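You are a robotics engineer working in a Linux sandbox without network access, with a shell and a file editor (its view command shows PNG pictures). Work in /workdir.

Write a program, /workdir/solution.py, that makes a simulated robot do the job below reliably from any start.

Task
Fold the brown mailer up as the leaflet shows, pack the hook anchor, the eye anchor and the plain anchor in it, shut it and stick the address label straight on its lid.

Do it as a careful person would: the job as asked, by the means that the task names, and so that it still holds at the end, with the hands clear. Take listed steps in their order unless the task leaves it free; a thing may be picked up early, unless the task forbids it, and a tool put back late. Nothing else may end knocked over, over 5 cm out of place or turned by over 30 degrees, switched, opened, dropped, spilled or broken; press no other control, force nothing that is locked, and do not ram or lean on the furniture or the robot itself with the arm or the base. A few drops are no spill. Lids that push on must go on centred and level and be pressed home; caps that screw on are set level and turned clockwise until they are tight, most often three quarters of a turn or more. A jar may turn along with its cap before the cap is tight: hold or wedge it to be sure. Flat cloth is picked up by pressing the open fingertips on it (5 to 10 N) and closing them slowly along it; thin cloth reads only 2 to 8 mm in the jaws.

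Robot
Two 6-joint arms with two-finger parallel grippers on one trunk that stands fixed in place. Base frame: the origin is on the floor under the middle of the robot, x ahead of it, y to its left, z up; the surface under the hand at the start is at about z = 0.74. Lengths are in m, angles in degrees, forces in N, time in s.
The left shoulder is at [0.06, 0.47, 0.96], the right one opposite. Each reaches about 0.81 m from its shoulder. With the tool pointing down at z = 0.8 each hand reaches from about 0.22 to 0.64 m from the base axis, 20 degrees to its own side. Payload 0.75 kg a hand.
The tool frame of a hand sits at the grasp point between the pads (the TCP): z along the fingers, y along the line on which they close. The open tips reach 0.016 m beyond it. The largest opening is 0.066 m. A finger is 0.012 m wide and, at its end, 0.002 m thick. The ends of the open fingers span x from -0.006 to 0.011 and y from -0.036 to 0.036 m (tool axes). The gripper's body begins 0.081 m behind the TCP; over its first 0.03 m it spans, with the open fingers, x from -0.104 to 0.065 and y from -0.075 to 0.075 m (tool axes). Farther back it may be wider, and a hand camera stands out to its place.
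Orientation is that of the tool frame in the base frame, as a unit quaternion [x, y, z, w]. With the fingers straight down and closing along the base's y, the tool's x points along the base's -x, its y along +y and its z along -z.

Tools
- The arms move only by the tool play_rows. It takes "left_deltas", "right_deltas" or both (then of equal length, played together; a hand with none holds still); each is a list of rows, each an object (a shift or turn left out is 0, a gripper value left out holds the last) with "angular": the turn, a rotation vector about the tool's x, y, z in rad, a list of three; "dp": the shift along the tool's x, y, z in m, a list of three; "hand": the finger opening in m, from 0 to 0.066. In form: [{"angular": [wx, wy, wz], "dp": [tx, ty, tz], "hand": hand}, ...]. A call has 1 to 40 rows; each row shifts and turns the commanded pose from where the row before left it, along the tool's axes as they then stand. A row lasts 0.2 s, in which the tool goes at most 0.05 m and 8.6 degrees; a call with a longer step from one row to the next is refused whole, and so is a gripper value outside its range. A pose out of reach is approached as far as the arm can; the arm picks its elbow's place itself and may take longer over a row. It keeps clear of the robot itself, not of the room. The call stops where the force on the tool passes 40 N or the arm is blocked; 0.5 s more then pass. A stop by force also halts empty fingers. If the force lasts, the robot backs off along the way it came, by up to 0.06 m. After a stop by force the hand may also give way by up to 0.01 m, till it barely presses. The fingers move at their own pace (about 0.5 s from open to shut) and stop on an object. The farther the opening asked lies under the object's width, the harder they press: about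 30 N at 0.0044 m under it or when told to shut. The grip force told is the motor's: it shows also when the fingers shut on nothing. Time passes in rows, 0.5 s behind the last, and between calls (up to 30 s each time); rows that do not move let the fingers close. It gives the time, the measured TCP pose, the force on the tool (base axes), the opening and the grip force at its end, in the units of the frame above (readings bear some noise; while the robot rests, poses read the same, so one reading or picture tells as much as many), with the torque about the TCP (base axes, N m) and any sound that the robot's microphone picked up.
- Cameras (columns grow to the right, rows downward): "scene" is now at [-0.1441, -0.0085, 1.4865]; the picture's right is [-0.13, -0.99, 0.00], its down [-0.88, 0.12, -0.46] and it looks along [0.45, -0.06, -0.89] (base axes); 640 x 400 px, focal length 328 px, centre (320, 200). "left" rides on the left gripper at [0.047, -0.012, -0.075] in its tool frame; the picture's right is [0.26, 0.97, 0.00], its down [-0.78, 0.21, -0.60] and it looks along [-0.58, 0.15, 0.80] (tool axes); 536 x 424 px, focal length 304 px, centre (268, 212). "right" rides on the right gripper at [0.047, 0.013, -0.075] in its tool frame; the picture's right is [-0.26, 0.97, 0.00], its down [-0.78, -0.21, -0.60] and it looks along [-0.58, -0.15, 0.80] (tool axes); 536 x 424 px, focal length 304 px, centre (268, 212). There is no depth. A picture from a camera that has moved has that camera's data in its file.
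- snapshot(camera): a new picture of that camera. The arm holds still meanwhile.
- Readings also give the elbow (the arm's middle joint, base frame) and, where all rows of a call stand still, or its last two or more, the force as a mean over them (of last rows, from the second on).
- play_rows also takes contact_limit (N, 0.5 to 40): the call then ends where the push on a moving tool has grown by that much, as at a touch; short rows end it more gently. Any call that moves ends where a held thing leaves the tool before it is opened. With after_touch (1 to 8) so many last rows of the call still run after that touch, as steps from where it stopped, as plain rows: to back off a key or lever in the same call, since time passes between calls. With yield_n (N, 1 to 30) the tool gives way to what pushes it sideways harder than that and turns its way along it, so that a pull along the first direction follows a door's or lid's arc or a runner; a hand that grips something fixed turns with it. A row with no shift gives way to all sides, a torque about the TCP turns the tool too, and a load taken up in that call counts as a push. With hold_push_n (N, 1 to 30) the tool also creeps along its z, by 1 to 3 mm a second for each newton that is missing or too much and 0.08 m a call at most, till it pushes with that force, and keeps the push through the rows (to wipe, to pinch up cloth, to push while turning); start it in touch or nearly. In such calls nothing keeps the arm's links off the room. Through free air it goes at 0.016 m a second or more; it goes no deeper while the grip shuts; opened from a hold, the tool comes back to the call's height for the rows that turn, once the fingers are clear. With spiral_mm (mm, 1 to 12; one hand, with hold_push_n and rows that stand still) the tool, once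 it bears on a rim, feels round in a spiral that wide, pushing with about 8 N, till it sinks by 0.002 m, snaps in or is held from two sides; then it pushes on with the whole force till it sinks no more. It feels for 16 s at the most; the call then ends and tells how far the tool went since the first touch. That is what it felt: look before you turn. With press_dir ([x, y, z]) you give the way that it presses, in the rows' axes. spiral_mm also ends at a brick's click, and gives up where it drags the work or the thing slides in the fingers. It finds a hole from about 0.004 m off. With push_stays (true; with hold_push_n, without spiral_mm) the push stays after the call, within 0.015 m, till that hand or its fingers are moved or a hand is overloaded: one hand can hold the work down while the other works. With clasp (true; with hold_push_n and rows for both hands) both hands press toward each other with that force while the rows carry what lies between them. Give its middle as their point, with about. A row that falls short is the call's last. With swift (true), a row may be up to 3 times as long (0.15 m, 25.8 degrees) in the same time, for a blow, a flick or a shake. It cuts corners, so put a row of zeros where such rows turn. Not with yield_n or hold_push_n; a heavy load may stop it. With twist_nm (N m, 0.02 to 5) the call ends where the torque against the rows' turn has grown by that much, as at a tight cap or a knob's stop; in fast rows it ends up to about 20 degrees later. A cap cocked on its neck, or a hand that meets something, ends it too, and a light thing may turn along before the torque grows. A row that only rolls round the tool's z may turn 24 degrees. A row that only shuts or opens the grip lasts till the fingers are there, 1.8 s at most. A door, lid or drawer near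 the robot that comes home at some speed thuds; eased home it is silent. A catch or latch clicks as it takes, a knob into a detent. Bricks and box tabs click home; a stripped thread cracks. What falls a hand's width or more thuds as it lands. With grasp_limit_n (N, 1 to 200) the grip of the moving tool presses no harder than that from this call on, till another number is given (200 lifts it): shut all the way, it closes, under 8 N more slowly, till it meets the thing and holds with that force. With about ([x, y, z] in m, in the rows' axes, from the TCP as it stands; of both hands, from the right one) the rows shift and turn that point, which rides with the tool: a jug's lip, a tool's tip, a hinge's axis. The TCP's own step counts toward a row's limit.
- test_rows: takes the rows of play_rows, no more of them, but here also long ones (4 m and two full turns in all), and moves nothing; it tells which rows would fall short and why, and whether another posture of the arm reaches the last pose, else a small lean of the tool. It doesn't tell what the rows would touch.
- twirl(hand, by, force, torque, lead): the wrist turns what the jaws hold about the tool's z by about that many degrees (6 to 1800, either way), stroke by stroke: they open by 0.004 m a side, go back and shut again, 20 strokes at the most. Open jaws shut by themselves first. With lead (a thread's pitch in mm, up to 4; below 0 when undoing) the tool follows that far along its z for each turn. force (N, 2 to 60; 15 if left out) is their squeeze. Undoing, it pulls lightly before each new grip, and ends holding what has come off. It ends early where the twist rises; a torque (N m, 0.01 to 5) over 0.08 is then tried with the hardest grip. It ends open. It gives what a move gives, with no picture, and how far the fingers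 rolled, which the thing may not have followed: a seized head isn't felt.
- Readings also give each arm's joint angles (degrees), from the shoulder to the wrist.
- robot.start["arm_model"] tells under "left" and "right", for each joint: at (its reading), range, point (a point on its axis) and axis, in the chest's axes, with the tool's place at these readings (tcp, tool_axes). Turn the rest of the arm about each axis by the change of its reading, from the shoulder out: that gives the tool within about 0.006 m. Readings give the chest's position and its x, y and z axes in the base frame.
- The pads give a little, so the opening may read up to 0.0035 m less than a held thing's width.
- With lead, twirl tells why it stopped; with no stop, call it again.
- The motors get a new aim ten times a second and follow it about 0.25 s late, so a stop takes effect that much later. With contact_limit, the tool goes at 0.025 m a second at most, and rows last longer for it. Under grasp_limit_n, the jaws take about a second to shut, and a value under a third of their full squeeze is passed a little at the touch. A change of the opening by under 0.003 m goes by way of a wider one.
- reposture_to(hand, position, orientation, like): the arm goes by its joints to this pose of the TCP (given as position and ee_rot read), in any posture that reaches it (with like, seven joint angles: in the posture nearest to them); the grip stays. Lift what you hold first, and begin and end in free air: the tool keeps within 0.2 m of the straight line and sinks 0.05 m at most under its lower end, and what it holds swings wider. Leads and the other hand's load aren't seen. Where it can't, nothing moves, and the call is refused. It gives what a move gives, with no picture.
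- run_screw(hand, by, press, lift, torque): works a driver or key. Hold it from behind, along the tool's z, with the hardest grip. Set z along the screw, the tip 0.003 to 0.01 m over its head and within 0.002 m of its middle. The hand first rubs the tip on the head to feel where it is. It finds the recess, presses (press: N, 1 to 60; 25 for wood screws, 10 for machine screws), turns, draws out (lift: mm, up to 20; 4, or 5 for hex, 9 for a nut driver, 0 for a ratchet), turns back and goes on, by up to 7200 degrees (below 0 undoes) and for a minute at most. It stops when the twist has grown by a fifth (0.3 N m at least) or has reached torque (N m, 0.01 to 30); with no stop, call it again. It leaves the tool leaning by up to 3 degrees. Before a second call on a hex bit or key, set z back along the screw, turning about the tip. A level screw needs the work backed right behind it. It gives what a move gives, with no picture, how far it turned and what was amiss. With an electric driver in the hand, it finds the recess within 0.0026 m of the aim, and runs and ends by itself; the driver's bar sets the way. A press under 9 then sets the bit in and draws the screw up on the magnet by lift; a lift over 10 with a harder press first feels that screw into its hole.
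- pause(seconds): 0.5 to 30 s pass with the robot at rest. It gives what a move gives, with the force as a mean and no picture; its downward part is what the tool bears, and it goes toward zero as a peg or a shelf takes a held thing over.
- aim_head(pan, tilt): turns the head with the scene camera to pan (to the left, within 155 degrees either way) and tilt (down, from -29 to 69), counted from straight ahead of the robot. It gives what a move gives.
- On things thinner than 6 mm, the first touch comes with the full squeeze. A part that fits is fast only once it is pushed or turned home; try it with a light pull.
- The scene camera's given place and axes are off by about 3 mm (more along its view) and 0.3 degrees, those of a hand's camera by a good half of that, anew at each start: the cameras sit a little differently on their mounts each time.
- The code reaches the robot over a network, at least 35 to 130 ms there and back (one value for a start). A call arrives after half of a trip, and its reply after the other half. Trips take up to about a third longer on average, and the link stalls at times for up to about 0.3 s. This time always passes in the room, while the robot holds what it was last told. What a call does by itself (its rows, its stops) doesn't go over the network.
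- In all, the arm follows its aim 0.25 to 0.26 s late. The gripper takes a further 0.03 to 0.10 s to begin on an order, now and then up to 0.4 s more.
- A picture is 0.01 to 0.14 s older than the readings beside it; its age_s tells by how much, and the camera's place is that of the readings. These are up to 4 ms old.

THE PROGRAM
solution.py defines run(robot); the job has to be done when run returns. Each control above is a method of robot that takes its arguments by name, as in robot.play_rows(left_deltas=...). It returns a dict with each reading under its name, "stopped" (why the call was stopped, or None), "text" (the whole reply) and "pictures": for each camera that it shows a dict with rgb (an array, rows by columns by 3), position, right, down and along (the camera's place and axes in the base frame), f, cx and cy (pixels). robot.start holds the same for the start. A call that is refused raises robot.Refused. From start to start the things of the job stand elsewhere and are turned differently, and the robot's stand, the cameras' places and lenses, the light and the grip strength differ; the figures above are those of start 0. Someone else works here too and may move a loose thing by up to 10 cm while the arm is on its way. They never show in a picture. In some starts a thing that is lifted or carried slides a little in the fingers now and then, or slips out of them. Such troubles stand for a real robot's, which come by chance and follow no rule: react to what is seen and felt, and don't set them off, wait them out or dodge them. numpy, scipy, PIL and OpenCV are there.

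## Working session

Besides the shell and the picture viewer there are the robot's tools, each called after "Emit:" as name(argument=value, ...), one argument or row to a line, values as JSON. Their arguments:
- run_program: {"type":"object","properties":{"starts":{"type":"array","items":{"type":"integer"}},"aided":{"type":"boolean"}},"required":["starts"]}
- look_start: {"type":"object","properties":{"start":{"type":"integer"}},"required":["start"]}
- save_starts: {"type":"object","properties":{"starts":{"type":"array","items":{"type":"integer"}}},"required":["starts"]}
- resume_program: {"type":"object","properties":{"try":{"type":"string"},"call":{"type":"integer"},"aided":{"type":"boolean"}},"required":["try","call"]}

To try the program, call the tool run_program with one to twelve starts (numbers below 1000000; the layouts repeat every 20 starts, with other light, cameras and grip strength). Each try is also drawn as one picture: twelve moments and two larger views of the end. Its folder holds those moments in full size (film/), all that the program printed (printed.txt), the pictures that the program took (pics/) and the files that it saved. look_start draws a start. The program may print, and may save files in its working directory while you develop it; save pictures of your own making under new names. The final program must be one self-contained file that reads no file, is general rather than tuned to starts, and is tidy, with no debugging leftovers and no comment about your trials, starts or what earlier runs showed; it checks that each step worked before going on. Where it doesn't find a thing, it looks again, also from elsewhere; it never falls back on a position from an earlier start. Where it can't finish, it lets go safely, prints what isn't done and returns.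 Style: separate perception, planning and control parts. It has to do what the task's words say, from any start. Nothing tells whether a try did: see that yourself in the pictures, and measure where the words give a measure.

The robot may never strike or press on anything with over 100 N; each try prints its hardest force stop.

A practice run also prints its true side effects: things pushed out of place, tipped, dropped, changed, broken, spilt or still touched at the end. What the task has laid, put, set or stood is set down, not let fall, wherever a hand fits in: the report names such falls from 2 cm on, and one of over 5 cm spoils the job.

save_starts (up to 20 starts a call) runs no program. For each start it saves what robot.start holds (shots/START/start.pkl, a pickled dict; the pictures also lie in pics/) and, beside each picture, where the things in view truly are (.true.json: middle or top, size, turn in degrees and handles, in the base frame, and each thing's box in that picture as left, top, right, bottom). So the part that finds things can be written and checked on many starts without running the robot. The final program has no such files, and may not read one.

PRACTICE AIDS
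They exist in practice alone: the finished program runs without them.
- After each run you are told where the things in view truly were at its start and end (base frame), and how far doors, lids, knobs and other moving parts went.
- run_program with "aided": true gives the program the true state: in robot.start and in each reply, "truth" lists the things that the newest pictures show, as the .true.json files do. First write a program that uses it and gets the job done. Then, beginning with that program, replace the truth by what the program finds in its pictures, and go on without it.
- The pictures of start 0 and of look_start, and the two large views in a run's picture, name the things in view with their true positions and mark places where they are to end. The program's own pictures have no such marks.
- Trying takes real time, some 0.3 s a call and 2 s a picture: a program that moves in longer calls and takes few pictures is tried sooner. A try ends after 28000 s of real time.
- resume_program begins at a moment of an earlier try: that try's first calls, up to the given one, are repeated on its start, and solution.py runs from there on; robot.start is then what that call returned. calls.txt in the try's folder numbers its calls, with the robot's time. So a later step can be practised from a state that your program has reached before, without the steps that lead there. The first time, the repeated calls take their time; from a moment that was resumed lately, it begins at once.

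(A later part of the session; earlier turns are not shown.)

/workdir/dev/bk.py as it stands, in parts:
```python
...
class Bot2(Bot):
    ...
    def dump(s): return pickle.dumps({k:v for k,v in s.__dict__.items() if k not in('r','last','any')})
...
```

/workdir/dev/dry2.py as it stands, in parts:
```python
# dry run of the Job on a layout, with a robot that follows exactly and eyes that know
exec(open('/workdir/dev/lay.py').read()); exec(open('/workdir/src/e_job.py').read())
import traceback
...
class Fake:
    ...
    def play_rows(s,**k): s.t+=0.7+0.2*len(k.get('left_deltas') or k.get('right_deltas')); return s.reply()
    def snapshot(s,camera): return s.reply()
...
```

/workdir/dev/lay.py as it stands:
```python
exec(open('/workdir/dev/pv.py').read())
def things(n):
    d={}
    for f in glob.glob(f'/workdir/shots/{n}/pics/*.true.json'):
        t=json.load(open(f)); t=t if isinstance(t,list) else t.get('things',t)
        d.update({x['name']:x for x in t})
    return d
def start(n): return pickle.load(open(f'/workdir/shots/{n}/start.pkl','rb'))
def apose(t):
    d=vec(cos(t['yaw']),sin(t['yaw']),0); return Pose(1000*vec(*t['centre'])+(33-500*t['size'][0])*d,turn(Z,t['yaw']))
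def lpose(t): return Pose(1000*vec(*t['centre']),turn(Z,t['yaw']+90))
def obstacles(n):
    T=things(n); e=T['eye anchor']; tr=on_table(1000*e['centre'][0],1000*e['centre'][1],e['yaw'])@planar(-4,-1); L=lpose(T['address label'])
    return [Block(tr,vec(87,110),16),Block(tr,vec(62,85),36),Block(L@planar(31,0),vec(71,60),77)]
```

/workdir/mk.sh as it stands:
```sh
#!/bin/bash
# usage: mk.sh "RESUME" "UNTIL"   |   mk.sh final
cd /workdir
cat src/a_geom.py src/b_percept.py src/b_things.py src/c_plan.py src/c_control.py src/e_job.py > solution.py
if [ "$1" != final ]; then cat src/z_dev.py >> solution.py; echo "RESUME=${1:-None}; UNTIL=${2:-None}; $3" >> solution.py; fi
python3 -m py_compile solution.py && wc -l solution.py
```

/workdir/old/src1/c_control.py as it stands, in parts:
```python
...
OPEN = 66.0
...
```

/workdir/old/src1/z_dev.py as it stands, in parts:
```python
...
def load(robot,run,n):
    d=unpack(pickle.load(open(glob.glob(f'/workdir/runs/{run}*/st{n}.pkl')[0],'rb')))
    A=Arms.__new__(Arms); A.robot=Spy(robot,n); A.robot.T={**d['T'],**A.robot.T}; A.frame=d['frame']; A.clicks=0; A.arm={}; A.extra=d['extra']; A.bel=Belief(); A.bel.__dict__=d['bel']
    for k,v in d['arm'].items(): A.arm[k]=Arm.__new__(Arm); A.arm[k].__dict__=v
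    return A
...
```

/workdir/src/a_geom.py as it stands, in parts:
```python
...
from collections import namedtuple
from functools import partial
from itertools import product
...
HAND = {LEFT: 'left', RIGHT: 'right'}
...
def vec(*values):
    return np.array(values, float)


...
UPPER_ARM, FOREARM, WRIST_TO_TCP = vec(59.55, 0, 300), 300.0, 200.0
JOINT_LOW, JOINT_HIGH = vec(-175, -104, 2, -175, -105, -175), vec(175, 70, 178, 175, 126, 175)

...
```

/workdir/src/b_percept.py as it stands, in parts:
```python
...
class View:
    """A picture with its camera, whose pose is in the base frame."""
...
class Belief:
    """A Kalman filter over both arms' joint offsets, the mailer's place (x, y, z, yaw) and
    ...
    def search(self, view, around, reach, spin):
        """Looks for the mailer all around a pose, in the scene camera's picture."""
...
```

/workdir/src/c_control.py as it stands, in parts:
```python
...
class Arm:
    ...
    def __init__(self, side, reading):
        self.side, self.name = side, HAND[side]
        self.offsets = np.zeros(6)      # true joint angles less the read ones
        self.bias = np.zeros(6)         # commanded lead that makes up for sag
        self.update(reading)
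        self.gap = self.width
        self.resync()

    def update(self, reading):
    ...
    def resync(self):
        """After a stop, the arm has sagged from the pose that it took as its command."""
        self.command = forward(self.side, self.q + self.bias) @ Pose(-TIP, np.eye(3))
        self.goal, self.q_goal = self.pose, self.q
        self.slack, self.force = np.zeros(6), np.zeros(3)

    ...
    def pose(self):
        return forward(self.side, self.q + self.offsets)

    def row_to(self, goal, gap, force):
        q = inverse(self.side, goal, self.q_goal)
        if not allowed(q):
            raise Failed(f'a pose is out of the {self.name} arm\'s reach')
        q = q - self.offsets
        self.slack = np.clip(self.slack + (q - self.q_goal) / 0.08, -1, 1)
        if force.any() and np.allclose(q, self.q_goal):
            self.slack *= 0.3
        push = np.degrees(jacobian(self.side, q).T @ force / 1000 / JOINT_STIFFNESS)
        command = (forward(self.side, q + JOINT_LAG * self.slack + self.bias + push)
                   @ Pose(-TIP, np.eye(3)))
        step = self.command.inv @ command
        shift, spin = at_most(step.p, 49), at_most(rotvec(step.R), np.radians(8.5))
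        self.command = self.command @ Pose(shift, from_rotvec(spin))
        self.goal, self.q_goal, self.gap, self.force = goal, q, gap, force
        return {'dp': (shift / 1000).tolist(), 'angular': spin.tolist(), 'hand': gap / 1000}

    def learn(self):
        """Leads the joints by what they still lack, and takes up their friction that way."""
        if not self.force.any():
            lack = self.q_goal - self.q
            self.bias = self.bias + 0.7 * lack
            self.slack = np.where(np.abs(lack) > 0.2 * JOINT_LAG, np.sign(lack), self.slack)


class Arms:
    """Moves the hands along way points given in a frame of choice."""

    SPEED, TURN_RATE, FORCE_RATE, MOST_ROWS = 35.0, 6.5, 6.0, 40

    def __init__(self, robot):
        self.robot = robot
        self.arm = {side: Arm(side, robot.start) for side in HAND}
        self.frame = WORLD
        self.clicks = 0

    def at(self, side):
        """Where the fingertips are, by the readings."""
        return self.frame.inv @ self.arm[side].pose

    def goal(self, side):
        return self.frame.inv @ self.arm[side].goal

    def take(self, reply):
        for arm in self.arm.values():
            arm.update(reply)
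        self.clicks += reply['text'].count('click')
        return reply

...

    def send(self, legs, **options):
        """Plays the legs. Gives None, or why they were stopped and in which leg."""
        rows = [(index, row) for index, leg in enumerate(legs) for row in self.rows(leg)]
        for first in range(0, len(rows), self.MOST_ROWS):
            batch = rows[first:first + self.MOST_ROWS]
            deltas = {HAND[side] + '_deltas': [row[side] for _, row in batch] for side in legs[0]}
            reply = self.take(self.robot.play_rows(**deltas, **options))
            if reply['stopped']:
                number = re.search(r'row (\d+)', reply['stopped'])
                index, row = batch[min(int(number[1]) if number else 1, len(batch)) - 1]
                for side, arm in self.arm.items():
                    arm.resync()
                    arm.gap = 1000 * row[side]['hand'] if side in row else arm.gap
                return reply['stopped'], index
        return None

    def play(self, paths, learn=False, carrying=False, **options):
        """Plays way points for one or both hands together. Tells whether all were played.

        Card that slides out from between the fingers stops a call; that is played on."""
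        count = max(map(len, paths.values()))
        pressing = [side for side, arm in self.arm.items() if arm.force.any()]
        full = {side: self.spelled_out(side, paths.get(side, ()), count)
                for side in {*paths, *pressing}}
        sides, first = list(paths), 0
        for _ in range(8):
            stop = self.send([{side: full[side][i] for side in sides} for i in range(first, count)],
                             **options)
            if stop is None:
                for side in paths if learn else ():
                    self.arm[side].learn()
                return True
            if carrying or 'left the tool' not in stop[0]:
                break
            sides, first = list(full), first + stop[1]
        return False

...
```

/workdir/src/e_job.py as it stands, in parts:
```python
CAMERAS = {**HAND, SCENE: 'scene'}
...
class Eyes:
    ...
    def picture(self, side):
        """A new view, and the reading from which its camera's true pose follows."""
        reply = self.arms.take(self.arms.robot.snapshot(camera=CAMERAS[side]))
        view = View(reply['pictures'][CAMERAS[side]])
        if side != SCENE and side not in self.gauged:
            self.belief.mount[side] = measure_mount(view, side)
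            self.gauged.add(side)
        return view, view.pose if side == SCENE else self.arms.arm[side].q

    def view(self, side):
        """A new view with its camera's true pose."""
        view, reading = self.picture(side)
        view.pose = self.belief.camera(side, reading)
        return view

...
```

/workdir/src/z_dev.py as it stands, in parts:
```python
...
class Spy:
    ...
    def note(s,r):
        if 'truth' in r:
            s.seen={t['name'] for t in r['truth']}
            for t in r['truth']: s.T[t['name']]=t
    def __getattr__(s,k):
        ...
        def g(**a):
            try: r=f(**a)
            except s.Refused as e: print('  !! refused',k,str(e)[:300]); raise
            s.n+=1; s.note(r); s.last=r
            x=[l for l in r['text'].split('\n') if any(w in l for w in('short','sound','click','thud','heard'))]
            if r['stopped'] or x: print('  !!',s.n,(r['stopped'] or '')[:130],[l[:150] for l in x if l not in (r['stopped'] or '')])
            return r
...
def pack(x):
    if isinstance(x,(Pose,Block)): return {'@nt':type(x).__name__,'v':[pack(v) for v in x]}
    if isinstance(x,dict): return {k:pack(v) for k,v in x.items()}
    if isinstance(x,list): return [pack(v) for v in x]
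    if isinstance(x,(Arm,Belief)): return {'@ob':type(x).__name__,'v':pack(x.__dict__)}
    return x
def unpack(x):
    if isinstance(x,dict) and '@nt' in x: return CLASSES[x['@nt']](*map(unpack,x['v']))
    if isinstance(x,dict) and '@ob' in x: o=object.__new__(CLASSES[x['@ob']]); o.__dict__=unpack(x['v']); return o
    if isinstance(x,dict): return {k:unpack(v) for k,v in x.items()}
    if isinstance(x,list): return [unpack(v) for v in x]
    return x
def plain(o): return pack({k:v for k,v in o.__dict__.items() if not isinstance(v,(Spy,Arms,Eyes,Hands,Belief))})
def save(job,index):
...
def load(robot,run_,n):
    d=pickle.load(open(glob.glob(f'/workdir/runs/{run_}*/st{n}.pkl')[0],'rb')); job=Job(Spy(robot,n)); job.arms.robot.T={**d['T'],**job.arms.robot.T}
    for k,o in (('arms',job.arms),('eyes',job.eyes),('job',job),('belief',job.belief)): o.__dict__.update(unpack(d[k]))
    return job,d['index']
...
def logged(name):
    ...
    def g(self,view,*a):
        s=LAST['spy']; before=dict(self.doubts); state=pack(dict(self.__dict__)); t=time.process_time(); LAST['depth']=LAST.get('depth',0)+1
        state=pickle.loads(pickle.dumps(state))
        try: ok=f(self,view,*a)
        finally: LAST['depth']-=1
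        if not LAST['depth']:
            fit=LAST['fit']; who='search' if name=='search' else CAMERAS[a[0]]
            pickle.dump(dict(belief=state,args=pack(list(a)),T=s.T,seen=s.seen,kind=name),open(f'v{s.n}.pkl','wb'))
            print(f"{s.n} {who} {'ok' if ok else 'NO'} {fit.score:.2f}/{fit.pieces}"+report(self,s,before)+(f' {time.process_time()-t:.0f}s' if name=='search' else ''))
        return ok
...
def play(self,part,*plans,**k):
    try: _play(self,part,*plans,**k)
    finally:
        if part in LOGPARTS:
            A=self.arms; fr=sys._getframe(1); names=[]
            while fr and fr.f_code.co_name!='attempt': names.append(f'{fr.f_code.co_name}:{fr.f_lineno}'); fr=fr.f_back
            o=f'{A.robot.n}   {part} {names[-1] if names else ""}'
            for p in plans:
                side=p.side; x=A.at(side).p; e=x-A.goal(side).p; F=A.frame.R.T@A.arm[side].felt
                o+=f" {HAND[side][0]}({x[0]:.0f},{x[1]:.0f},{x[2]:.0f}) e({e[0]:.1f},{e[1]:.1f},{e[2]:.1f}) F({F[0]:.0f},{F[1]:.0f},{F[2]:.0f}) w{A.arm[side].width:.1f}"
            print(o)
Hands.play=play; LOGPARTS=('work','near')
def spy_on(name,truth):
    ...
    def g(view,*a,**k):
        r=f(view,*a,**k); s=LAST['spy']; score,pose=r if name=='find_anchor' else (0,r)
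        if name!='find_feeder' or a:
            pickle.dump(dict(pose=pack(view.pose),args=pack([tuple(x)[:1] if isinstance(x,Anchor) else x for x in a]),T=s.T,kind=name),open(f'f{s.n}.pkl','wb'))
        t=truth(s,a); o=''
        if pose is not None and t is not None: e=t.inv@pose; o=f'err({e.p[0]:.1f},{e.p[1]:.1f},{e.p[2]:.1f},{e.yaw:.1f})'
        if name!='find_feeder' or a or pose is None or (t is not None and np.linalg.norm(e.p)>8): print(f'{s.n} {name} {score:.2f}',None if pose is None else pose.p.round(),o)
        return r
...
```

Emit:
run_program(
  starts=[0,5,10,19],
  aided=true,
)

```text
start 0: the program ran to its end; ended at 3 s after 5 calls; force stops 0; side effects: none; picture: runs/053_start0/film.png
truly, at the start (base frame, m): brown mailer middle [0.329, 0.023, 0.741], turned -116.0 degrees; hook anchor middle [0.398, -0.319, 0.755], turned -89.0 degrees; brown mailer inside top [0.332, 0.021, 0.743], turned -116.0 degrees; eye anchor middle [0.463, -0.319, 0.755], turned -90.0 degrees; plain anchor middle [0.529, -0.3, 0.756], turned -90.0 degrees; address label middle [0.513, 0.257, 0.815], turned -82.0 degrees; brown mailer front wall middle [0.252, 0.06, 0.741], turned to 0.0 degrees (shut 90.0, open 0.0); brown mailer left front ear middle [0.306, 0.167, 0.741], turned to -0.0 degrees (shut 90.0, open 0.0); brown mailer left outer wall middle [0.385, 0.137, 0.741], turned to -0.0 degrees (shut 90.0, open 0.0); brown mailer back wall middle [0.406, -0.015, 0.741], turned to -0.0 degrees (shut 90.0, open 0.0); brown mailer right outer wall middle [0.273, -0.092, 0.741], turned to -0.0 degrees (shut 90.0, open 0.0); brown mailer left wall top middle [0.399, 0.166, 0.741], turned to 0.0 degrees (shut 90.0, open 0.0); brown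 mailer right wall top middle [0.258, -0.121, 0.741], turned to 0.0 degrees (shut 90.0, open 0.0); orange sample tray middle [0.462, -0.315, 0.748], turned -90.0 degrees; brown mailer left back ear middle [0.457, 0.093, 0.741], turned to 0.0 degrees (shut 90.0, open 0.0); brown mailer right back ear middle [0.352, -0.122, 0.741], turned to 0.0 degrees (shut 90.0, open 0.0)
truly, at the end (base frame, m): brown mailer middle [0.329, 0.023, 0.741], turned -116.0 degrees; hook anchor middle [0.398, -0.319, 0.755], turned -89.0 degrees; brown mailer inside top [0.332, 0.021, 0.743], turned -116.0 degrees; eye anchor middle [0.463, -0.319, 0.755], turned -90.0 degrees; plain anchor middle [0.529, -0.3, 0.756], turned -90.0 degrees; address label middle [0.513, 0.257, 0.815], turned -82.0 degrees; brown mailer front wall middle [0.252, 0.06, 0.741], turned to 0.0 degrees (shut 90.0, open 0.0); brown mailer left front ear middle [0.306, 0.167, 0.741], turned to -0.0 degrees (shut 90.0, open 0.0); brown mailer left outer wall middle [0.385, 0.137, 0.741], turned to -0.0 degrees (shut 90.0, open 0.0); brown mailer back wall middle [0.406, -0.015, 0.741], turned to -0.0 degrees (shut 90.0, open 0.0); brown mailer right outer wall middle [0.273, -0.092, 0.741], turned to -0.0 degrees (shut 90.0, open 0.0); brown mailer left wall top middle [0.399, 0.166, 0.741], turned to 0.0 degrees (shut 90.0, open 0.0); brown mailer right wall top middle [0.258, -0.121, 0.741], turned to 0.0 degrees (shut 90.0, open 0.0); orange sample tray middle [0.462, -0.315, 0.748], turned -90.0 degrees; brown mailer left back ear middle [0.457, 0.093, 0.741], turned to 0.0 degrees (shut 90.0, open 0.0); brown mailer right back ear middle [0.352, -0.122, 0.741], turned to 0.0 degrees (shut 90.0, open 0.0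)
truly, parts that move: brown mailer front wall turns from 90 (shut) to 0 (open) degrees: 0 at the start, 0 to 0 on the way, 0 at the end; brown mailer left front ear turns from 90 (shut) to 0 (open) degrees: -0 at the start, -0 to -0 on the way, -0 at the end; brown mailer left outer wall turns from 90 (shut) to 0 (open) degrees: -0 at the start, -0 to -0 on the way, -0 at the end; brown mailer back wall turns from 90 (shut) to 0 (open) degrees: -0 at the start, -0 to -0 on the way, -0 at the end; brown mailer right outer wall turns from 90 (shut) to 0 (open) degrees: -0 at the start, -0 to -0 on the way, -0 at the end; brown mailer left wall top turns from 90 (shut) to 0 (open) degrees: 0 at the start, 0 to 0 on the way, 0 at the end; brown mailer right wall top turns from 90 (shut) to 0 (open) degrees: 0 at the start, 0 to 0 on the way, 0 at the end; brown mailer left back ear turns from 90 (shut) to 0 (open) degrees: 0 at the start, 0 to 0 on the way, 0 at the end
, in take
    arm.update(reply)
    ~~~~~~~~~~^^^^^^^
  File "solution.py", line 1378, in update
    self.read = Pose(1000 * vec(*reading[name + '_position']),
                                 ~~~~~~~^^^^^^^^^^^^^^^^^^^^
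KeyError: 'left_position'



                                                                                                                                                                                                                                                                                                                                                                                                                                                                                                                                                                                                                                                                                                                                                                                                                                                                                                                                                                                                                                                                                                                                                                                                                                                                                                                                                                                                                                                                                                                                                                                                                                                                                                                                                                                                                                                                                                                                                                                                                                                                                                                                                                                                                                                                                        
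END 4 step 0/17 t=3 ['gauge the arms x0 FAILED']

start 5: the program ran to its end; ended at 5 s after 6 calls; force stops 0; side effects: none; picture: runs/053_start5/film.png
truly, at the start (base frame, m): brown mailer middle [0.3, -0.077, 0.741], turned -81.0 degrees; hook anchor middle [0.305, -0.387, 0.755], turned -176.0 degrees; brown mailer inside top [0.304, -0.076, 0.743], turned -81.0 degrees; eye anchor middle [0.309, -0.452, 0.755], turned -176.0 degrees; plain anchor middle [0.333, -0.517, 0.756], turned -176.0 degrees; address label middle [0.382, 0.304, 0.815], turned -102.0 degrees; brown mailer left outer wall middle [0.279, 0.049, 0.741], turned to -0.0 degrees (shut 90.0, open 0.0); brown mailer left wall top middle [0.274, 0.081, 0.741], turned to 0.0 degrees (shut 90.0, open 0.0); brown mailer left front ear middle [0.198, 0.028, 0.741], turned to -0.0 degrees (shut 90.0, open 0.0); brown mailer front wall middle [0.216, -0.09, 0.741], turned to 0.0 degrees (shut 90.0, open 0.0); brown mailer left back ear middle [0.364, 0.055, 0.741], turned to 0.0 degrees (shut 90.0, open 0.0); brown mailer back wall middle [0.384, -0.063, 0.741], turned to -0.0 degrees (shut 90.0, open 0.0); orange sample tray middle [0.313, -0.451, 0.748], turned -176.0 degrees; brown mailer left inner wall middle [0.269, 0.113, 0.741], turned to 0.0 degrees (shut 90.0, open 0.0); brown mailer right inner wall middle [0.33, -0.266, 0.741], turned to 0.0 degrees (shut 90.0, open 0.0); brown mailer left lid wing middle [0.451, 0.057, 0.741], turned to 0.0 degrees (shut 90.0, open 0.0)
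truly, at the end (base frame, m): brown mailer middle [0.3, -0.077, 0.741], turned -81.0 degrees; hook anchor middle [0.305, -0.387, 0.755], turned -176.0 degrees; brown mailer inside top [0.304, -0.076, 0.743], turned -81.0 degrees; eye anchor middle [0.309, -0.452, 0.755], turned -176.0 degrees; plain anchor middle [0.333, -0.517, 0.756], turned -176.0 degrees; address label middle [0.382, 0.304, 0.815], turned -102.0 degrees; brown mailer left outer wall middle [0.279, 0.049, 0.741], turned to -0.0 degrees (shut 90.0, open 0.0); brown mailer left wall top middle [0.274, 0.081, 0.741], turned to 0.0 degrees (shut 90.0, open 0.0); brown mailer left front ear middle [0.198, 0.028, 0.741], turned to -0.0 degrees (shut 90.0, open 0.0); brown mailer front wall middle [0.216, -0.09, 0.741], turned to 0.0 degrees (shut 90.0, open 0.0); brown mailer left back ear middle [0.364, 0.055, 0.741], turned to 0.0 degrees (shut 90.0, open 0.0); brown mailer back wall middle [0.384, -0.063, 0.741], turned to -0.0 degrees (shut 90.0, open 0.0); orange sample tray middle [0.313, -0.451, 0.748], turned -176.0 degrees; brown mailer left inner wall middle [0.269, 0.113, 0.741], turned to 0.0 degrees (shut 90.0, open 0.0); brown mailer right inner wall middle [0.33, -0.266, 0.741], turned to 0.0 degrees (shut 90.0, open 0.0); brown mailer left lid wing middle [0.451, 0.057, 0.741], turned to 0.0 degrees (shut 90.0, open 0.0)
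truly, parts that move: brown mailer left outer wall turns from 90 (shut) to 0 (open) degrees: -0 at the start, -0 to -0 on the way, -0 at the end; brown mailer left wall top turns from 90 (shut) to 0 (open) degrees: 0 at the start, 0 to 0 on the way, 0 at the end; brown mailer left front ear turns from 90 (shut) to 0 (open) degrees: -0 at the start, -0 to -0 on the way, -0 at the end; brown mailer front wall turns from 90 (shut) to 0 (open) degrees: 0 at the start, 0 to 0 on the way, 0 at the end; brown mailer left back ear turns from 90 (shut) to 0 (open) degrees: 0 at the start, 0 to 0 on the way, 0 at the end; brown mailer back wall turns from 90 (shut) to 0 (open) degrees: -0 at the start, -0 to -0 on the way, -0 at the end; brown mailer left inner wall turns from 90 (shut) to 0 (open) degrees: 0 at the start, 0 to 0 on the way, 0 at the end; brown mailer right inner wall turns from 90 (shut) to 0 (open) degrees: 0 at the start, 0 to 0 on the way, 0 at the end
, in take
    arm.update(reply)
    ~~~~~~~~~~^^^^^^^
  File "solution.py", line 1378, in update
    self.read = Pose(1000 * vec(*reading[name + '_position']),
                                 ~~~~~~~^^^^^^^^^^^^^^^^^^^^
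KeyError: 'left_position'



                                                                                                                                                                                                                                                                                                                                                                                                                                                                                                                                                                                                                                                                                                                                                                                                                                                                                                                                                                                                                                                                                                                                                                                                                                                                                                                                                                                                                                                                                                                                                                                                                                                                                                                                                                                                                                                                                                                                                                                                                                                                                                                                                                                                                                                                                        
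END 5 step 0/17 t=5 ['gauge the arms x0 FAILED']

start 10: the program ran to its end; ended at 5 s after 4 calls; force stops 0; side effects: none; picture: runs/053_start10/film.png
truly, at the start (base frame, m): brown mailer middle [0.461, -0.001, 0.741], turned 125.0 degrees; hook anchor middle [0.344, -0.371, 0.755], turned -88.0 degrees; brown mailer inside top [0.458, -0.004, 0.743], turned 125.0 degrees; eye anchor middle [0.409, -0.369, 0.755], turned -88.0 degrees; plain anchor middle [0.475, -0.348, 0.756], turned -88.0 degrees; address label middle [0.428, 0.286, 0.815], turned -109.0 degrees; orange sample tray middle [0.409, -0.365, 0.748], turned -88.0 degrees; blue shorts middle [0.532, -0.559, 0.772]; brown mailer right back ear middle [0.323, 0.049, 0.741], turned to 0.0 degrees (shut 90.0, open 0.0); brown mailer right lid wing middle [0.259, -0.01, 0.741], turned to 0.0 degrees (shut 90.0, open 0.0); brown mailer right outer wall middle [0.388, 0.103, 0.741], turned to -0.0 degrees (shut 90.0, open 0.0); brown mailer right wall top middle [0.37, 0.13, 0.741], turned to 0.0 degrees (shut 90.0, open 0.0); brown mailer right inner wall middle [0.352, 0.156, 0.741], turned to 0.0 degrees (shut 90.0, open 0.0); brown mailer back wall middle [0.391, -0.05, 0.741], turned to -0.0 degrees (shut 90.0, open 0.0); brown mailer lid middle [0.322, -0.098, 0.741], turned to -0.0 degrees (shut 90.0, open 0.0); brown mailer left lid wing middle [0.383, -0.187, 0.741], turned to 0.0 degrees (shut 90.0, open 0.0)
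truly, at the end (base frame, m): brown mailer middle [0.461, -0.001, 0.741], turned 125.0 degrees; hook anchor middle [0.344, -0.371, 0.755], turned -88.0 degrees; brown mailer inside top [0.458, -0.004, 0.743], turned 125.0 degrees; eye anchor middle [0.409, -0.369, 0.755], turned -88.0 degrees; plain anchor middle [0.475, -0.348, 0.756], turned -88.0 degrees; address label middle [0.428, 0.286, 0.815], turned -109.0 degrees; orange sample tray middle [0.409, -0.365, 0.748], turned -88.0 degrees; teal t-shirt middle [0.527, 0.469, 0.777]; label feeder middle [0.468, 0.271, 0.777], turned -109.0 degrees; blue shorts middle [0.532, -0.559, 0.772]; brown mailer left lid wing middle [0.383, -0.187, 0.741], turned to 0.0 degrees (shut 90.0, open 0.0); brown mailer right inner wall middle [0.352, 0.156, 0.741], turned to 0.0 degrees (shut 90.0, open 0.0); brown mailer right wall top middle [0.37, 0.13, 0.741], turned to 0.0 degrees (shut 90.0, open 0.0); brown mailer tuck flap middle [0.256, -0.144, 0.741], turned to -0.0 degrees (shut 90.0, open 0.0); brown mailer right front ear middle [0.462, 0.145, 0.741], turned to -0.0 degrees (shut 90.0, open 0.0); brown mailer left back ear middle [0.46, -0.148, 0.741], turned to 0.0 degrees (shut 90.0, open 0.0)
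truly, parts that move: brown mailer right back ear turns from 90 (shut) to 0 (open) degrees: 0 at the start, 0 to 0 on the way, 0 at the end; brown mailer right lid wing turns from 90 (shut) to 0 (open) degrees: 0 at the start, 0 to 0 on the way, 0 at the end; brown mailer right outer wall turns from 90 (shut) to 0 (open) degrees: -0 at the start, -0 to -0 on the way, -0 at the end; brown mailer right wall top turns from 90 (shut) to 0 (open) degrees: 0 at the start, 0 to 0 on the way, 0 at the end; brown mailer right inner wall turns from 90 (shut) to 0 (open) degrees: 0 at the start, 0 to 0 on the way, 0 at the end; brown mailer back wall turns from 90 (shut) to 0 (open) degrees: -0 at the start, -0 to -0 on the way, -0 at the end; brown mailer lid turns from 90 (shut) to 0 (open) degrees: -0 at the start, -0 to -0 on the way, -0 at the end; brown mailer left lid wing turns from 90 (shut) to 0 (open) degrees: 0 at the start, 0 to 0 on the way, 0 at the end
, in take
    arm.update(reply)
    ~~~~~~~~~~^^^^^^^
  File "solution.py", line 1378, in update
    self.read = Pose(1000 * vec(*reading[name + '_position']),
                                 ~~~~~~~^^^^^^^^^^^^^^^^^^^^
KeyError: 'left_position'



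                                                                                                                                                                                                                                                                                                                                                                                                                                                                                                                                                                                                                                                                                                                                                                                                                                                                                                                                                                                                                                                                                                                                                                                                                                                                                                                                                                                                                                                                                                                                                                                                                                                                                                                                                                                                                                                                                                                                                                                                                                                                                                                                                                                                                                                                                        
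END 4 step 0/17 t=5 ['gauge the arms x0 FAILED']

start 19: the program ran to its end; ended at 8 s after 7 calls; force stops 0; side effects: none; picture: runs/053_start19/film.png
truly, at the start (base frame, m): brown mailer middle [0.255, -0.074, 0.741], turned -95.0 degrees; hook anchor middle [0.346, -0.319, 0.755], turned -90.0 degrees; brown mailer inside top [0.259, -0.074, 0.743], turned -95.0 degrees; eye anchor middle [0.411, -0.319, 0.755], turned -90.0 degrees; plain anchor middle [0.477, -0.3, 0.756], turned -90.0 degrees; address label middle [0.43, 0.26, 0.815], turned -91.0 degrees; brown mailer left back ear middle [0.349, 0.038, 0.741], turned to 0.0 degrees (shut 90.0, open 0.0); brown mailer left outer wall middle [0.266, 0.053, 0.741], turned to -0.0 degrees (shut 90.0, open 0.0); brown mailer left wall top middle [0.269, 0.086, 0.741], turned to 0.0 degrees (shut 90.0, open 0.0); brown mailer left lid wing middle [0.434, 0.019, 0.741], turned to 0.0 degrees (shut 90.0, open 0.0); brown mailer left inner wall middle [0.272, 0.117, 0.741], turned to 0.0 degrees (shut 90.0, open 0.0); brown mailer back wall middle [0.34, -0.081, 0.741], turned to -0.0 degrees (shut 90.0, open 0.0); brown mailer lid middle [0.424, -0.089, 0.741], turned to -0.0 degrees (shut 90.0, open 0.0); brown mailer tuck flap middle [0.503, -0.096, 0.741], turned to -0.0 degrees (shut 90.0, open 0.0); label feeder middle [0.473, 0.26, 0.777], turned -91.0 degrees; orange sample tray middle [0.41, -0.315, 0.748], turned -90.0 degrees
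truly, at the end (base frame, m): brown mailer middle [0.255, -0.074, 0.741], turned -95.0 degrees; hook anchor middle [0.346, -0.319, 0.755], turned -90.0 degrees; brown mailer inside top [0.259, -0.074, 0.743], turned -95.0 degrees; eye anchor middle [0.411, -0.319, 0.755], turned -90.0 degrees; plain anchor middle [0.477, -0.3, 0.756], turned -90.0 degrees; address label middle [0.43, 0.26, 0.815], turned -91.0 degrees; label feeder middle [0.473, 0.26, 0.777], turned -91.0 degrees; teal t-shirt middle [0.527, 0.519, 0.777]; orange sample tray middle [0.41, -0.315, 0.748], turned -90.0 degrees; brown mailer left inner wall middle [0.272, 0.117, 0.741], turned to 0.0 degrees (shut 90.0, open 0.0); brown mailer right lid wing middle [0.415, -0.197, 0.741], turned to 0.0 degrees (shut 90.0, open 0.0); brown mailer right back ear middle [0.328, -0.201, 0.741], turned to 0.0 degrees (shut 90.0, open 0.0); brown mailer right inner wall middle [0.237, -0.264, 0.741], turned to 0.0 degrees (shut 90.0, open 0.0); brown mailer right wall top middle [0.24, -0.233, 0.741], turned to 0.0 degrees (shut 90.0, open 0.0); brown mailer left wall top middle [0.269, 0.086, 0.741], turned to 0.0 degrees (shut 90.0, open 0.0); brown mailer right outer wall middle [0.243, -0.201, 0.741], turned to -0.0 degrees (shut 90.0, open 0.0)
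truly, parts that move: brown mailer left back ear turns from 90 (shut) to 0 (open) degrees: 0 at the start, 0 to 0 on the way, 0 at the end; brown mailer left outer wall turns from 90 (shut) to 0 (open) degrees: -0 at the start, -0 to -0 on the way, -0 at the end; brown mailer left wall top turns from 90 (shut) to 0 (open) degrees: 0 at the start, 0 to 0 on the way, 0 at the end; brown mailer left lid wing turns from 90 (shut) to 0 (open) degrees: 0 at the start, 0 to 0 on the way, 0 at the end; brown mailer left inner wall turns from 90 (shut) to 0 (open) degrees: 0 at the start, 0 to 0 on the way, 0 at the end; brown mailer back wall turns from 90 (shut) to 0 (open) degrees: -0 at the start, -0 to -0 on the way, -0 at the end; brown mailer lid turns from 90 (shut) to 0 (open) degrees: -0 at the start, -0 to -0 on the way, -0 at the end; brown mailer tuck flap turns from 90 (shut) to 0 (open) degrees: -0 at the start, -0 to -0 on the way, -0 at the end
, in take
    arm.update(reply)
    ~~~~~~~~~~^^^^^^^
  File "solution.py", line 1378, in update
    self.read = Pose(1000 * vec(*reading[name + '_position']),
                                 ~~~~~~~^^^^^^^^^^^^^^^^^^^^
KeyError: 'left_position'



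                                                                                                                                                                                                                                                                                                                                                                                                                                                                                                                                                                                                                                                                                                                                                                                                                                                                                                                                                                                                                                                                                                                                                                                                                                                                                                                                                                                                                                                                                                                                                                                                                                                                                                                                                                                                                                                                                                                                                                                                                                                                                                                                                                                                                                                                                        
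END 6 step 0/17 t=8 ['gauge the arms x0 FAILED']
```

```bash
cd /workdir; ls runs | tail -5
```

```text
052_start18
053_start0
053_start10
053_start19
053_start5
```

```bash
cd /workdir; python3 - <<'E'
s=open('src/e_job.py').read()
s=s.replace("reply = self.arms.take(self.arms.robot.snapshot(camera=CAMERAS[side]))","reply = self.arms.robot.snapshot(camera=CAMERAS[side])")
open('src/e_job.py','w').write(s)
s=open('src/z_dev.py').read()
s=s.replace("s.n+=1; s.note(r); s.last=r","s.n+=1; s.note(r); s.last=r if 'clock' in r else s.last")
open('src/z_dev.py','w').write(s)
E
head -30 runs/053_start19/printed.txt | cut -c1-200; cat runs/053_start19/calls.txt; ./mk.sh None "'back wall'"
```

```text
## 0 gauge the arms t=0
  !! refused play_rows 0.06618181818181817 is not a number from 0 to 0.066
Trying to gauge the arms: 0.06618181818181817 is not a number from 0 to 0.066.
  !! 2  ['left hand out of reach, approached as far as the arm can: row 4 (row 4: the arm is stretched; short by 0.008 m and 0.0 degrees)']
Traceback (most recent call last):
  File "solution.py", line 2102, in run
    try: ok=job.attempt(name,counted)
            ~~~~~~~~~~~^^^^^^^^^^^^^^
  File "solution.py", line 1741, in attempt
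    self.eyes.survey()
    ~~~~~~~~~~~~~~~~^^
  File "solution.py", line 1604, in survey
    view, reading = self.picture(SCENE)
                    ~~~~~~~~~~~~^^^^^^^
  File "solution.py", line 1568, in picture
    reply = self.arms.take(self.arms.robot.snapshot(camera=CAMERAS[side]))
  File "solution.py", line 1445, in take
    arm.update(reply)
    ~~~~~~~~~~^^^^^^^
  File "solution.py", line 1378, in update
    self.read = Pose(1000 * vec(*reading[name + '_position']),
                                 ~~~~~~~^^^^^^^^^^^^^^^^^^^^
KeyError: 'left_position'



                                                                                                                                                                                                        
END 6 step 0/17 t=8 ['gauge the arms x0 FAILED']
1 1.2 s play_rows
2 2.6 s play_rows
3 5.7 s play_rows
4 6.8 s aim_head
5 6.9 s snapshot
6 7.7 s play_rows
2111 solution.py
```

Emit:
run_program(
  starts=[19],
  aided=true,
)

```text
start 19: the program ran to its end; ended at 115 s after 50 calls; force stops 2, the hardest at 46 N; side effects: none; picture: runs/054_start19/film.png
truly, at the start (base frame, m): brown mailer middle [0.255, -0.074, 0.741], turned -95.0 degrees; hook anchor middle [0.346, -0.319, 0.755], turned -90.0 degrees; brown mailer inside top [0.259, -0.074, 0.743], turned -95.0 degrees; eye anchor middle [0.411, -0.319, 0.755], turned -90.0 degrees; plain anchor middle [0.477, -0.3, 0.756], turned -90.0 degrees; address label middle [0.43, 0.26, 0.815], turned -91.0 degrees; brown mailer left back ear middle [0.349, 0.038, 0.741], turned to 0.0 degrees (shut 90.0, open 0.0); brown mailer left outer wall middle [0.266, 0.053, 0.741], turned to -0.0 degrees (shut 90.0, open 0.0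); brown mailer left wall top middle [0.269, 0.086, 0.741], turned to 0.0 degrees (shut 90.0, open 0.0); brown mailer left lid wing middle [0.434, 0.019, 0.741], turned to 0.0 degrees (shut 90.0, open 0.0); brown mailer left inner wall middle [0.272, 0.117, 0.741], turned to 0.0 degrees (shut 90.0, open 0.0); brown mailer back wall middle [0.34, -0.081, 0.741], turned to -0.0 degrees (shut 90.0, open 0.0); brown mailer lid middle [0.424, -0.089, 0.741], turned to -0.0 degrees (shut 90.0, open 0.0); brown mailer tuck flap middle [0.503, -0.096, 0.741], turned to -0.0 degrees (shut 90.0, open 0.0); label feeder middle [0.473, 0.26, 0.777], turned -91.0 degrees; orange sample tray middle [0.41, -0.315, 0.748], turned -90.0 degrees
truly, at the end (base frame, m): brown mailer middle [0.28, -0.018, 0.742], turned -97.0 degrees; hook anchor middle [0.355, -0.315, 0.755], turned -93.0 degrees; brown mailer inside top [0.284, -0.019, 0.743], turned -97.0 degrees; eye anchor middle [0.419, -0.319, 0.755], turned -93.0 degrees; plain anchor middle [0.487, -0.303, 0.756], turned -93.0 degrees; address label middle [0.43, 0.26, 0.815], turned -91.0 degrees; brown mailer right lid wing middle [0.437, -0.146, 0.742], turned to 0.1 degrees (shut 90.0, open 0.0); brown mailer right back ear middle [0.35, -0.147, 0.742], turned to 0.1 degrees (shut 90.0, open 0.0); brown mailer back wall middle [0.365, -0.028, 0.742], turned to -0.0 degrees (shut 90.0, open 0.0); brown mailer lid middle [0.449, -0.038, 0.742], turned to 0.0 degrees (shut 90.0, open 0.0); brown mailer right outer wall middle [0.265, -0.145, 0.742], turned to -0.0 degrees (shut 90.0, open 0.0); brown mailer tuck flap middle [0.528, -0.047, 0.742], turned to 0.0 degrees (shut 90.0, open 0.0); brown mailer right wall top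 middle [0.262, -0.177, 0.742], turned to -0.2 degrees (shut 90.0, open 0.0); brown mailer right inner wall middle [0.258, -0.209, 0.741], turned to 0.2 degrees (shut 90.0, open 0.0); label feeder middle [0.473, 0.26, 0.777], turned -91.0 degrees; brown mailer left lid wing middle [0.462, 0.069, 0.742], turned to 0.1 degrees (shut 90.0, open 0.0)
truly, parts that move: brown mailer left back ear turns from 90 (shut) to 0 (open) degrees: 0 at the start, 0 to 0.1 on the way, 0.1 at the end; brown mailer left outer wall turns from 90 (shut) to 0 (open) degrees: -0 at the start, -0 to 0.1 on the way, 0 at the end; brown mailer left wall top turns from 90 (shut) to 0 (open) degrees: 0 at the start, 0 to 0 on the way, -0 at the end; brown mailer left lid wing turns from 90 (shut) to 0 (open) degrees: 0 at the start, 0 to 0.1 on the way, 0.1 at the end; brown mailer left inner wall turns from 90 (shut) to 0 (open) degrees: 0 at the start, 0 to 0 on the way, -0 at the end; brown mailer back wall turns from 90 (shut) to 0 (open) degrees: -0 at the start, -0 to 0.1 on the way, -0 at the end; brown mailer lid turns from 90 (shut) to 0 (open) degrees: -0 at the start, -0 to -0 on the way, 0 at the end; brown mailer tuck flap turns from 90 (shut) to 0 (open) degrees: -0 at the start, -0 to -0 on the way, 0 at the end
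,-7)
Trying to raise the front wall: the mailer does not look as expected.
  !! 49  ['right hand out of reach, approached as far as the arm can: row 1 (row 1: joint 4 at its end (1 is at the shoulder); short by 0.022 m and 4.0 degrees)']



                                                                                                                                                                                                                                                                                                                                                                                                                                                                                                                                                                                                                                                                                                                                                                                                                                                                                                                                                                                                                                                                                                                                                                                                                                                                                                                                                                                                                                                                                                                                                                                                                                                                                                                                                                                                                                                                                                                                                                                                                                                                                                                                                                                                                                               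                                         
END 49 step 1/17 t=115 ['raise the front wall x3 FAILED']
```

```bash
cd /workdir; cut -c1-220 runs/054_start19/printed.txt | grep -v '^ *$'
```

```text
## 0 gauge the arms t=0
  !! refused play_rows 0.06618181818181817 is not a number from 0 to 0.066
Trying to gauge the arms: 0.06618181818181817 is not a number from 0 to 0.066.
  !! 2  ['left hand out of reach, approached as far as the arm can: row 4 (row 4: the arm is stretched; short by 0.008 m and 0.0 degrees)']
5 search ok 0.68/99 err(-1.5,4.2,0.2,-0.2) at(255,-74,-5) 8s
7 left ok 0.72/129 err(0.7,-4.5,0.2,-0.3) at(255,-74,-5)
8 right ok 0.75/136 err(-2.9,-3.5,-0.3,-0.6) at(255,-74,-5)
10 left ok 0.67/148 err(-2.4,-4.6,1.3,-0.5) at(255,-74,-5)
11 right ok 0.66/110 err(-2.9,-0.5,-0.7,-0.9) at(255,-74,-5)
13 left ok 0.68/88 err(-3.1,-1.0,-0.3,-0.9) at(255,-74,-5)
14 right ok 0.72/144 err(-3.5,-1.1,-0.4,-0.9) at(255,-74,-5)
## 14 raise the front wall t=30
16 search ok 0.70/99 err(-3.6,-1.1,-0.4,-0.7) at(255,-74,-5) 2s
18 left ok 0.72/150 err(-3.4,-1.4,-0.1,-0.8) at(255,-74,-5)
19 right ok 0.72/152 err(-4.3,-1.2,-0.1,-1.0) at(255,-74,-5)
20   near counted:2101 l(2,81,17) e(9.9,1.2,2.3) F(-2,3,3) w0.0 r(23,-144,36) e(14.8,-64.3,21.1) F(1,0,4) w0.2
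  !! 21 stopped in row 12 (right hand): the force on the tool passed its limit at 41 N (the readings are from after the stop); the command []
21   work counted:2101 l(13,126,7) e(0.0,0.0,0.0) F(-5,7,3) w0.0 r(67,-125,6) e(0.0,0.0,0.0) F(0,1,4) w0.3
Trying to raise the front wall: a hand was stopped on its way.
29 search ok 0.73/110 err(-3.7,-1.8,-0.1,-0.5) at(278,-31,-5) 4s
31 left ok 0.71/165 err(-3.9,-2.2,-0.0,-0.5) at(278,-31,-5)
32 right ok 0.74/137 err(-3.5,-2.0,-0.3,-0.5) at(278,-31,-5)
33   near counted:2101 l(-9,81,15) e(-1.8,1.1,-0.5) F(-6,6,4) w0.0 r(62,-150,21) e(54.8,-70.3,5.5) F(1,2,3) w0.2
  !! 34 stopped in row 8 (right hand): the force on the tool passed its limit at 46 N (the readings are from after the stop); the commande []
34   work counted:2101 l(-4,85,7) e(0.0,0.0,0.0) F(-5,7,3) w0.0 r(62,-174,3) e(0.0,0.0,0.0) F(0,-1,2) w0.2
Trying to raise the front wall: a hand was stopped on its way.
42 search ok 0.76/108 err(-3.2,-1.9,-0.3,-0.5) at(280,-18,-7) 4s
  !! 43  ['right hand out of reach, approached as far as the arm can: row 4 (row 4: joint 4 at its end (1 is at the shoulder); short by 0.03 m and 6.0 degrees)']
44 left ok 0.72/42 err(-3.6,-3.2,-0.1,-0.4) at(280,-18,-7)
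45 right NO 0.00/0 err(-3.6,-3.2,-0.1,-0.4) at(280,-18,-7)
45 right NO 0.00/0 err(-3.6,-3.2,-0.1,-0.4) at(280,-18,-7)
Trying to raise the front wall: the mailer does not look as expected.
  !! 49  ['right hand out of reach, approached as far as the arm can: row 1 (row 1: joint 4 at its end (1 is at the shoulder); short by 0.022 m and 4.0 degrees)']
END 49 step 1/17 t=115 ['raise the front wall x3 FAILED']
```

```bash
cd /workdir; cat > dev/rv.py <<'E'
# tools for looking at a run of the Job
exec(open('/workdir/dev/lay.py').read()); exec(open('/workdir/src/e_job.py').read())
_z=open('/workdir/src/z_dev.py').read(); exec(_z[_z.index('SH='):_z.index('def plain')])
def rdir(run): return glob.glob(f'/workdir/runs/{run}*')[0]
def ld(run,name): return unpack(pickle.load(open(f'{rdir(run)}/{name}.pkl','rb')))
_off={}
def picfile(run,n):
    return sorted(glob.glob(f'{rdir(run)}/pics/{n:03d}_*.png'))[0]
def getview(run,n):
    f=picfile(run,n); d=json.load(open(f[:-4]+'.json')); d['rgb']=np.array(Image.open(f).convert('RGB')); return View(d)
def getlook(run,n):
    d=ld(run,f'v{n}'); B=Belief(); B.__dict__.update(d['belief']); return getview(run,n),B,d
E
python3 - <<'E'
exec(open('/workdir/dev/rv.py').read())
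print(sorted(glob.glob('runs/054*/pics/*'))[:8]); print(open(sorted(glob.glob('runs/054*/pics/*.json'))[0]).read())
for n in (7,8,10,11,13,14,18,19,31,32,44,45): d=ld('054',f'v{n}'); print(n,d['args'],d['belief'].get('x')[:12] if n in(14,45) else '')
for n in (14,49):
  d=ld('054',f'st{n}')
  for k,a in d['arms']['arm'].items(): print(k,'bias',a.bias,'q',a.q,'goal',a.q_goal)
E
cat runs/054*/calls.txt | tr '\n' ';'
```

```text
['runs/054_start19/pics/000_left.json', 'runs/054_start19/pics/000_left.png', 'runs/054_start19/pics/000_right.json', 'runs/054_start19/pics/000_right.png', 'runs/054_start19/pics/000_scene.json', 'runs/054_start19/pics/000_scene.png', 'runs/054_start19/pics/006_scene.json', 'runs/054_start19/pics/006_scene.png']
{"position": [0.303, 0.0356, 1.047], "right": [-0.2513, 0.9677, 0.0228], "down": [0.7847, 0.1899, 0.59], "along": [0.5666, 0.1661, -0.8071], "f": 304.5, "cx": 268.0, "cy": 212.0, "age_s": 0.021}
7 [1, array([57.8, 30.9, 93.4, 10.1, 45.2, 50.8])] 
8 [-1, array([51.5, 23.2, 86.9,  9.9, 61. , 47.2])] 
10 [1, array([ 45.4,  30.5, 105.7,  53.3,  41.3, -90.6])] 
11 [-1, array([ 42.2,  14.7, 119.4,  34.3,  39.5, -74.8])] 
13 [1, array([ 43.5,  27.4, 105.2,  31.4,  35.5,  17.9])] 
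14 [-1, array([ 38.5,  17.5, 117.4,  25.3,  34.4,  14.8])] [-0.3 -0.7  0.7  3.2 -1.3 -1.7 -2.4 -0.7  0.9  4.3  2.1 -1.5]
18 [1, array([61.7, 28.5, 94.6,  9.4, 42.5, 55.9])] 
19 [-1, array([ 50.5,   9.4, 124.7,  16.8,  33.2,  32. ])] 
31 [1, array([ 58.9,  24. , 104.9,  15.2,  36.5,  46.6])] 
32 [-1, array([ 54.8,  21.3, 114. , -12.7,  24.8,  64.5])] 
44 [1, array([ 36.5,  -9.3, 129.1,   4.2,  58.3,  33.9])] 
45 [-1, array([  48.2,   -4.3,  117.6,  154.5,    1.6, -136.7])] [-0.1 -0.8  0.8  3.1 -1.5 -1.5 -2.4 -0.9  1.3  4.4  2.1 -1.6]
1 bias [ -4.7 -11.    9.3  -0.1   2.6  -3.1] q [ 43.5  27.4 105.2  31.4  35.5  17.9] goal [ 42.4  26.7 105.   32.3  36.1  16.8]
-1 bias [-11.   -3.8  23.1  23.9 -12.9 -36.5] q [ 38.5  17.5 117.4  25.3  34.4  14.8] goal [ 34.9  20.  116.9  36.8  32.9   1.3]
1 1.1 s play_rows;2 2.7 s play_rows;3 5.8 s play_rows;4 6.8 s aim_head;5 6.9 s snapshot;6 19.7 s play_rows;7 19.8 s snapshot;8 20.7 s snapshot;9 25.5 s play_rows;10 25.6 s snapshot;11 26.2 s snapshot;12 30.5 s play_rows;13 30.6 s snapshot;14 31.1 s snapshot;15 34.5 s play_rows;16 34.5 s snapshot;17 46.1 s play_rows;18 46.2 s snapshot;19 46.9 s snapshot;20 48.6 s play_rows;21 51.7 s play_rows;22 53.3 s play_rows;23 54.5 s play_rows;24 56.1 s play_rows;25 57.3 s play_rows;26 58.7 s play_rows;27 60.3 s play_rows;28 63.3 s play_rows;29 63.4 s snapshot;30 76.9 s play_rows;31 76.9 s snapshot;32 77.6 s snapshot;33 79.3 s play_rows;34 81.5 s play_rows;35 83.1 s play_rows;36 84.3 s play_rows;37 85.9 s play_rows;38 86.9 s play_rows;39 88.1 s play_rows;40 89.7 s play_rows;41 93.9 s play_rows;42 93.9 s snapshot;43 106.3 s play_rows;44 106.4 s snapshot;45 106.8 s snapshot;46 108.0 s play_rows;47 112.2 s play_rows;48 113.8 s play_rows;49 114.9 s play_rows;Traceback (most recent call last):
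  File "<stdin>", line 5, in <module>
  File "<string>", line 5, in ld
FileNotFoundError: [Errno 2] No such file or directory: '/workdir/runs/054_start19/st49.pkl'
```

```bash
cd /workdir; df -h . | tail -1; du -sh runs; python3 - <<'E'
s=open('src/a_geom.py').read()
s=s.replace("vec(-175, -104, 2, -175, -105, -175)","vec(-175, -104, 26, -175, -105, -175)")
open('src/a_geom.py','w').write(s)
s=open('src/c_control.py').read()
s=s.replace("        self.gap = self.width\n","        self.gap = min(self.width, OPEN)\n")
s=s.replace("'hand': gap / 1000}","'hand': float(np.clip(gap / 1000, 0, 0.066))}")
s=s.replace("self.bias = self.bias + 0.7 * lack","self.bias = np.clip(self.bias + 0.7 * np.clip(lack, -2, 2), -4, 4)")
a=s.index("    def send("); b=s.index("    def play(")
s=s[:a]+'''    def send(self, legs, **options):
        """Plays the legs. Gives None, or why they were stopped and in which leg."""
        before = {side: copy(arm) for side, arm in self.arm.items()}
        try:
            rows = [(index, row) for index, leg in enumerate(legs) for row in self.rows(leg)]
        except Failed:
            self.arm = before
            raise
        for first in range(0, len(rows), self.MOST_ROWS):
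            batch = rows[first:first + self.MOST_ROWS]
            deltas = {HAND[side] + '_deltas': [row[side] for _, row in batch] for side in legs[0]}
            reply = self.take(self.robot.play_rows(**deltas, **options))
            if reply['stopped']:
                number = re.search(r'row (\\d+)', reply['stopped'])
                index, row = batch[min(int(number[1]) if number else 1, len(batch)) - 1]
                for side, arm in self.arm.items():
                    arm.resync()
                    arm.gap = 1000 * row[side]['hand'] if side in row else arm.gap
                return reply['stopped'], index
        for arm in self.arm.values():
            if np.linalg.norm(arm.pose.p - arm.goal.p) > self.ASTRAY:
                arm.resync()
                return 'astray', len(legs)
        return None

'''+s[b:]
s=s.replace("SPEED, TURN_RATE, FORCE_RATE, MOST_ROWS = 35.0, 6.5, 6.0, 40","SPEED, TURN_RATE, FORCE_RATE, MOST_ROWS, ASTRAY = 35.0, 6.5, 6.0, 40, 25.0")
open('src/c_control.py','w').write(s)
s=open('src/a_geom.py').read()
s=s.replace("from functools","from copy import copy\nfrom functools")
open('src/a_geom.py','w').write(s)
s=open('src/z_dev.py').read()
s=s.replace("pickle.dump(dict(belief=state,","pickle.dump(dict(pic=squeeze(s.pic),belief=state,").replace("pickle.dump(dict(pose=pack(view.pose),","pickle.dump(dict(pic=squeeze(s.pic),pose=pack(view.pose),")
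s=s.replace("s.n+=1; s.note(r);","s.n+=1; s.note(r); s.pic=r['pictures'][a['camera']] if k=='snapshot' else None;")
s=s.replace("LAST={}","def squeeze(p): return {**p,'rgb':cv2.imencode('.png',np.asarray(p['rgb']))[1]}\nLAST={}")
s=s.replace("LOGPARTS=('work','near')","LOGPARTS=('work','near','hover')")
s=s.replace("while fr and fr.f_code.co_name!='attempt':","while fr and fr.f_code.co_name not in('attempt','counted'):")
s=s.replace("            print(o)\n","            if part!='hover' or max(np.linalg.norm(A.at(p.side).p-A.goal(p.side).p) for p in plans)>6: print(o)\n")
open('src/z_dev.py','w').write(s)
s=open('dev/rv.py').read()
s=s[:s.index("_off")]+'''def toview(d): return View({**d['pic'],'rgb':cv2.imdecode(d['pic']['rgb'],-1)})
def getlook(run,n):
    d=ld(run,f'v{n}'); B=Belief(); B.__dict__.update(d['belief']); return toview(d),B,d
'''
open('dev/rv.py','w').write(s)
E
cat > pr.sh <<'E'
#!/bin/bash
# pr.sh run [grep pattern]
for d in /workdir/runs/$1*; do echo "=== $d"; grep -v '^ *$' $d/printed.txt | grep -E "${2:-.}" | cut -c1-${3:-200}; done
E
chmod +x pr.sh; ./mk.sh None "'ears in on the right'"
```

```text
/dev/vda        252G  2.0G   80G   3% /
589M	runs
2122 solution.py
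```

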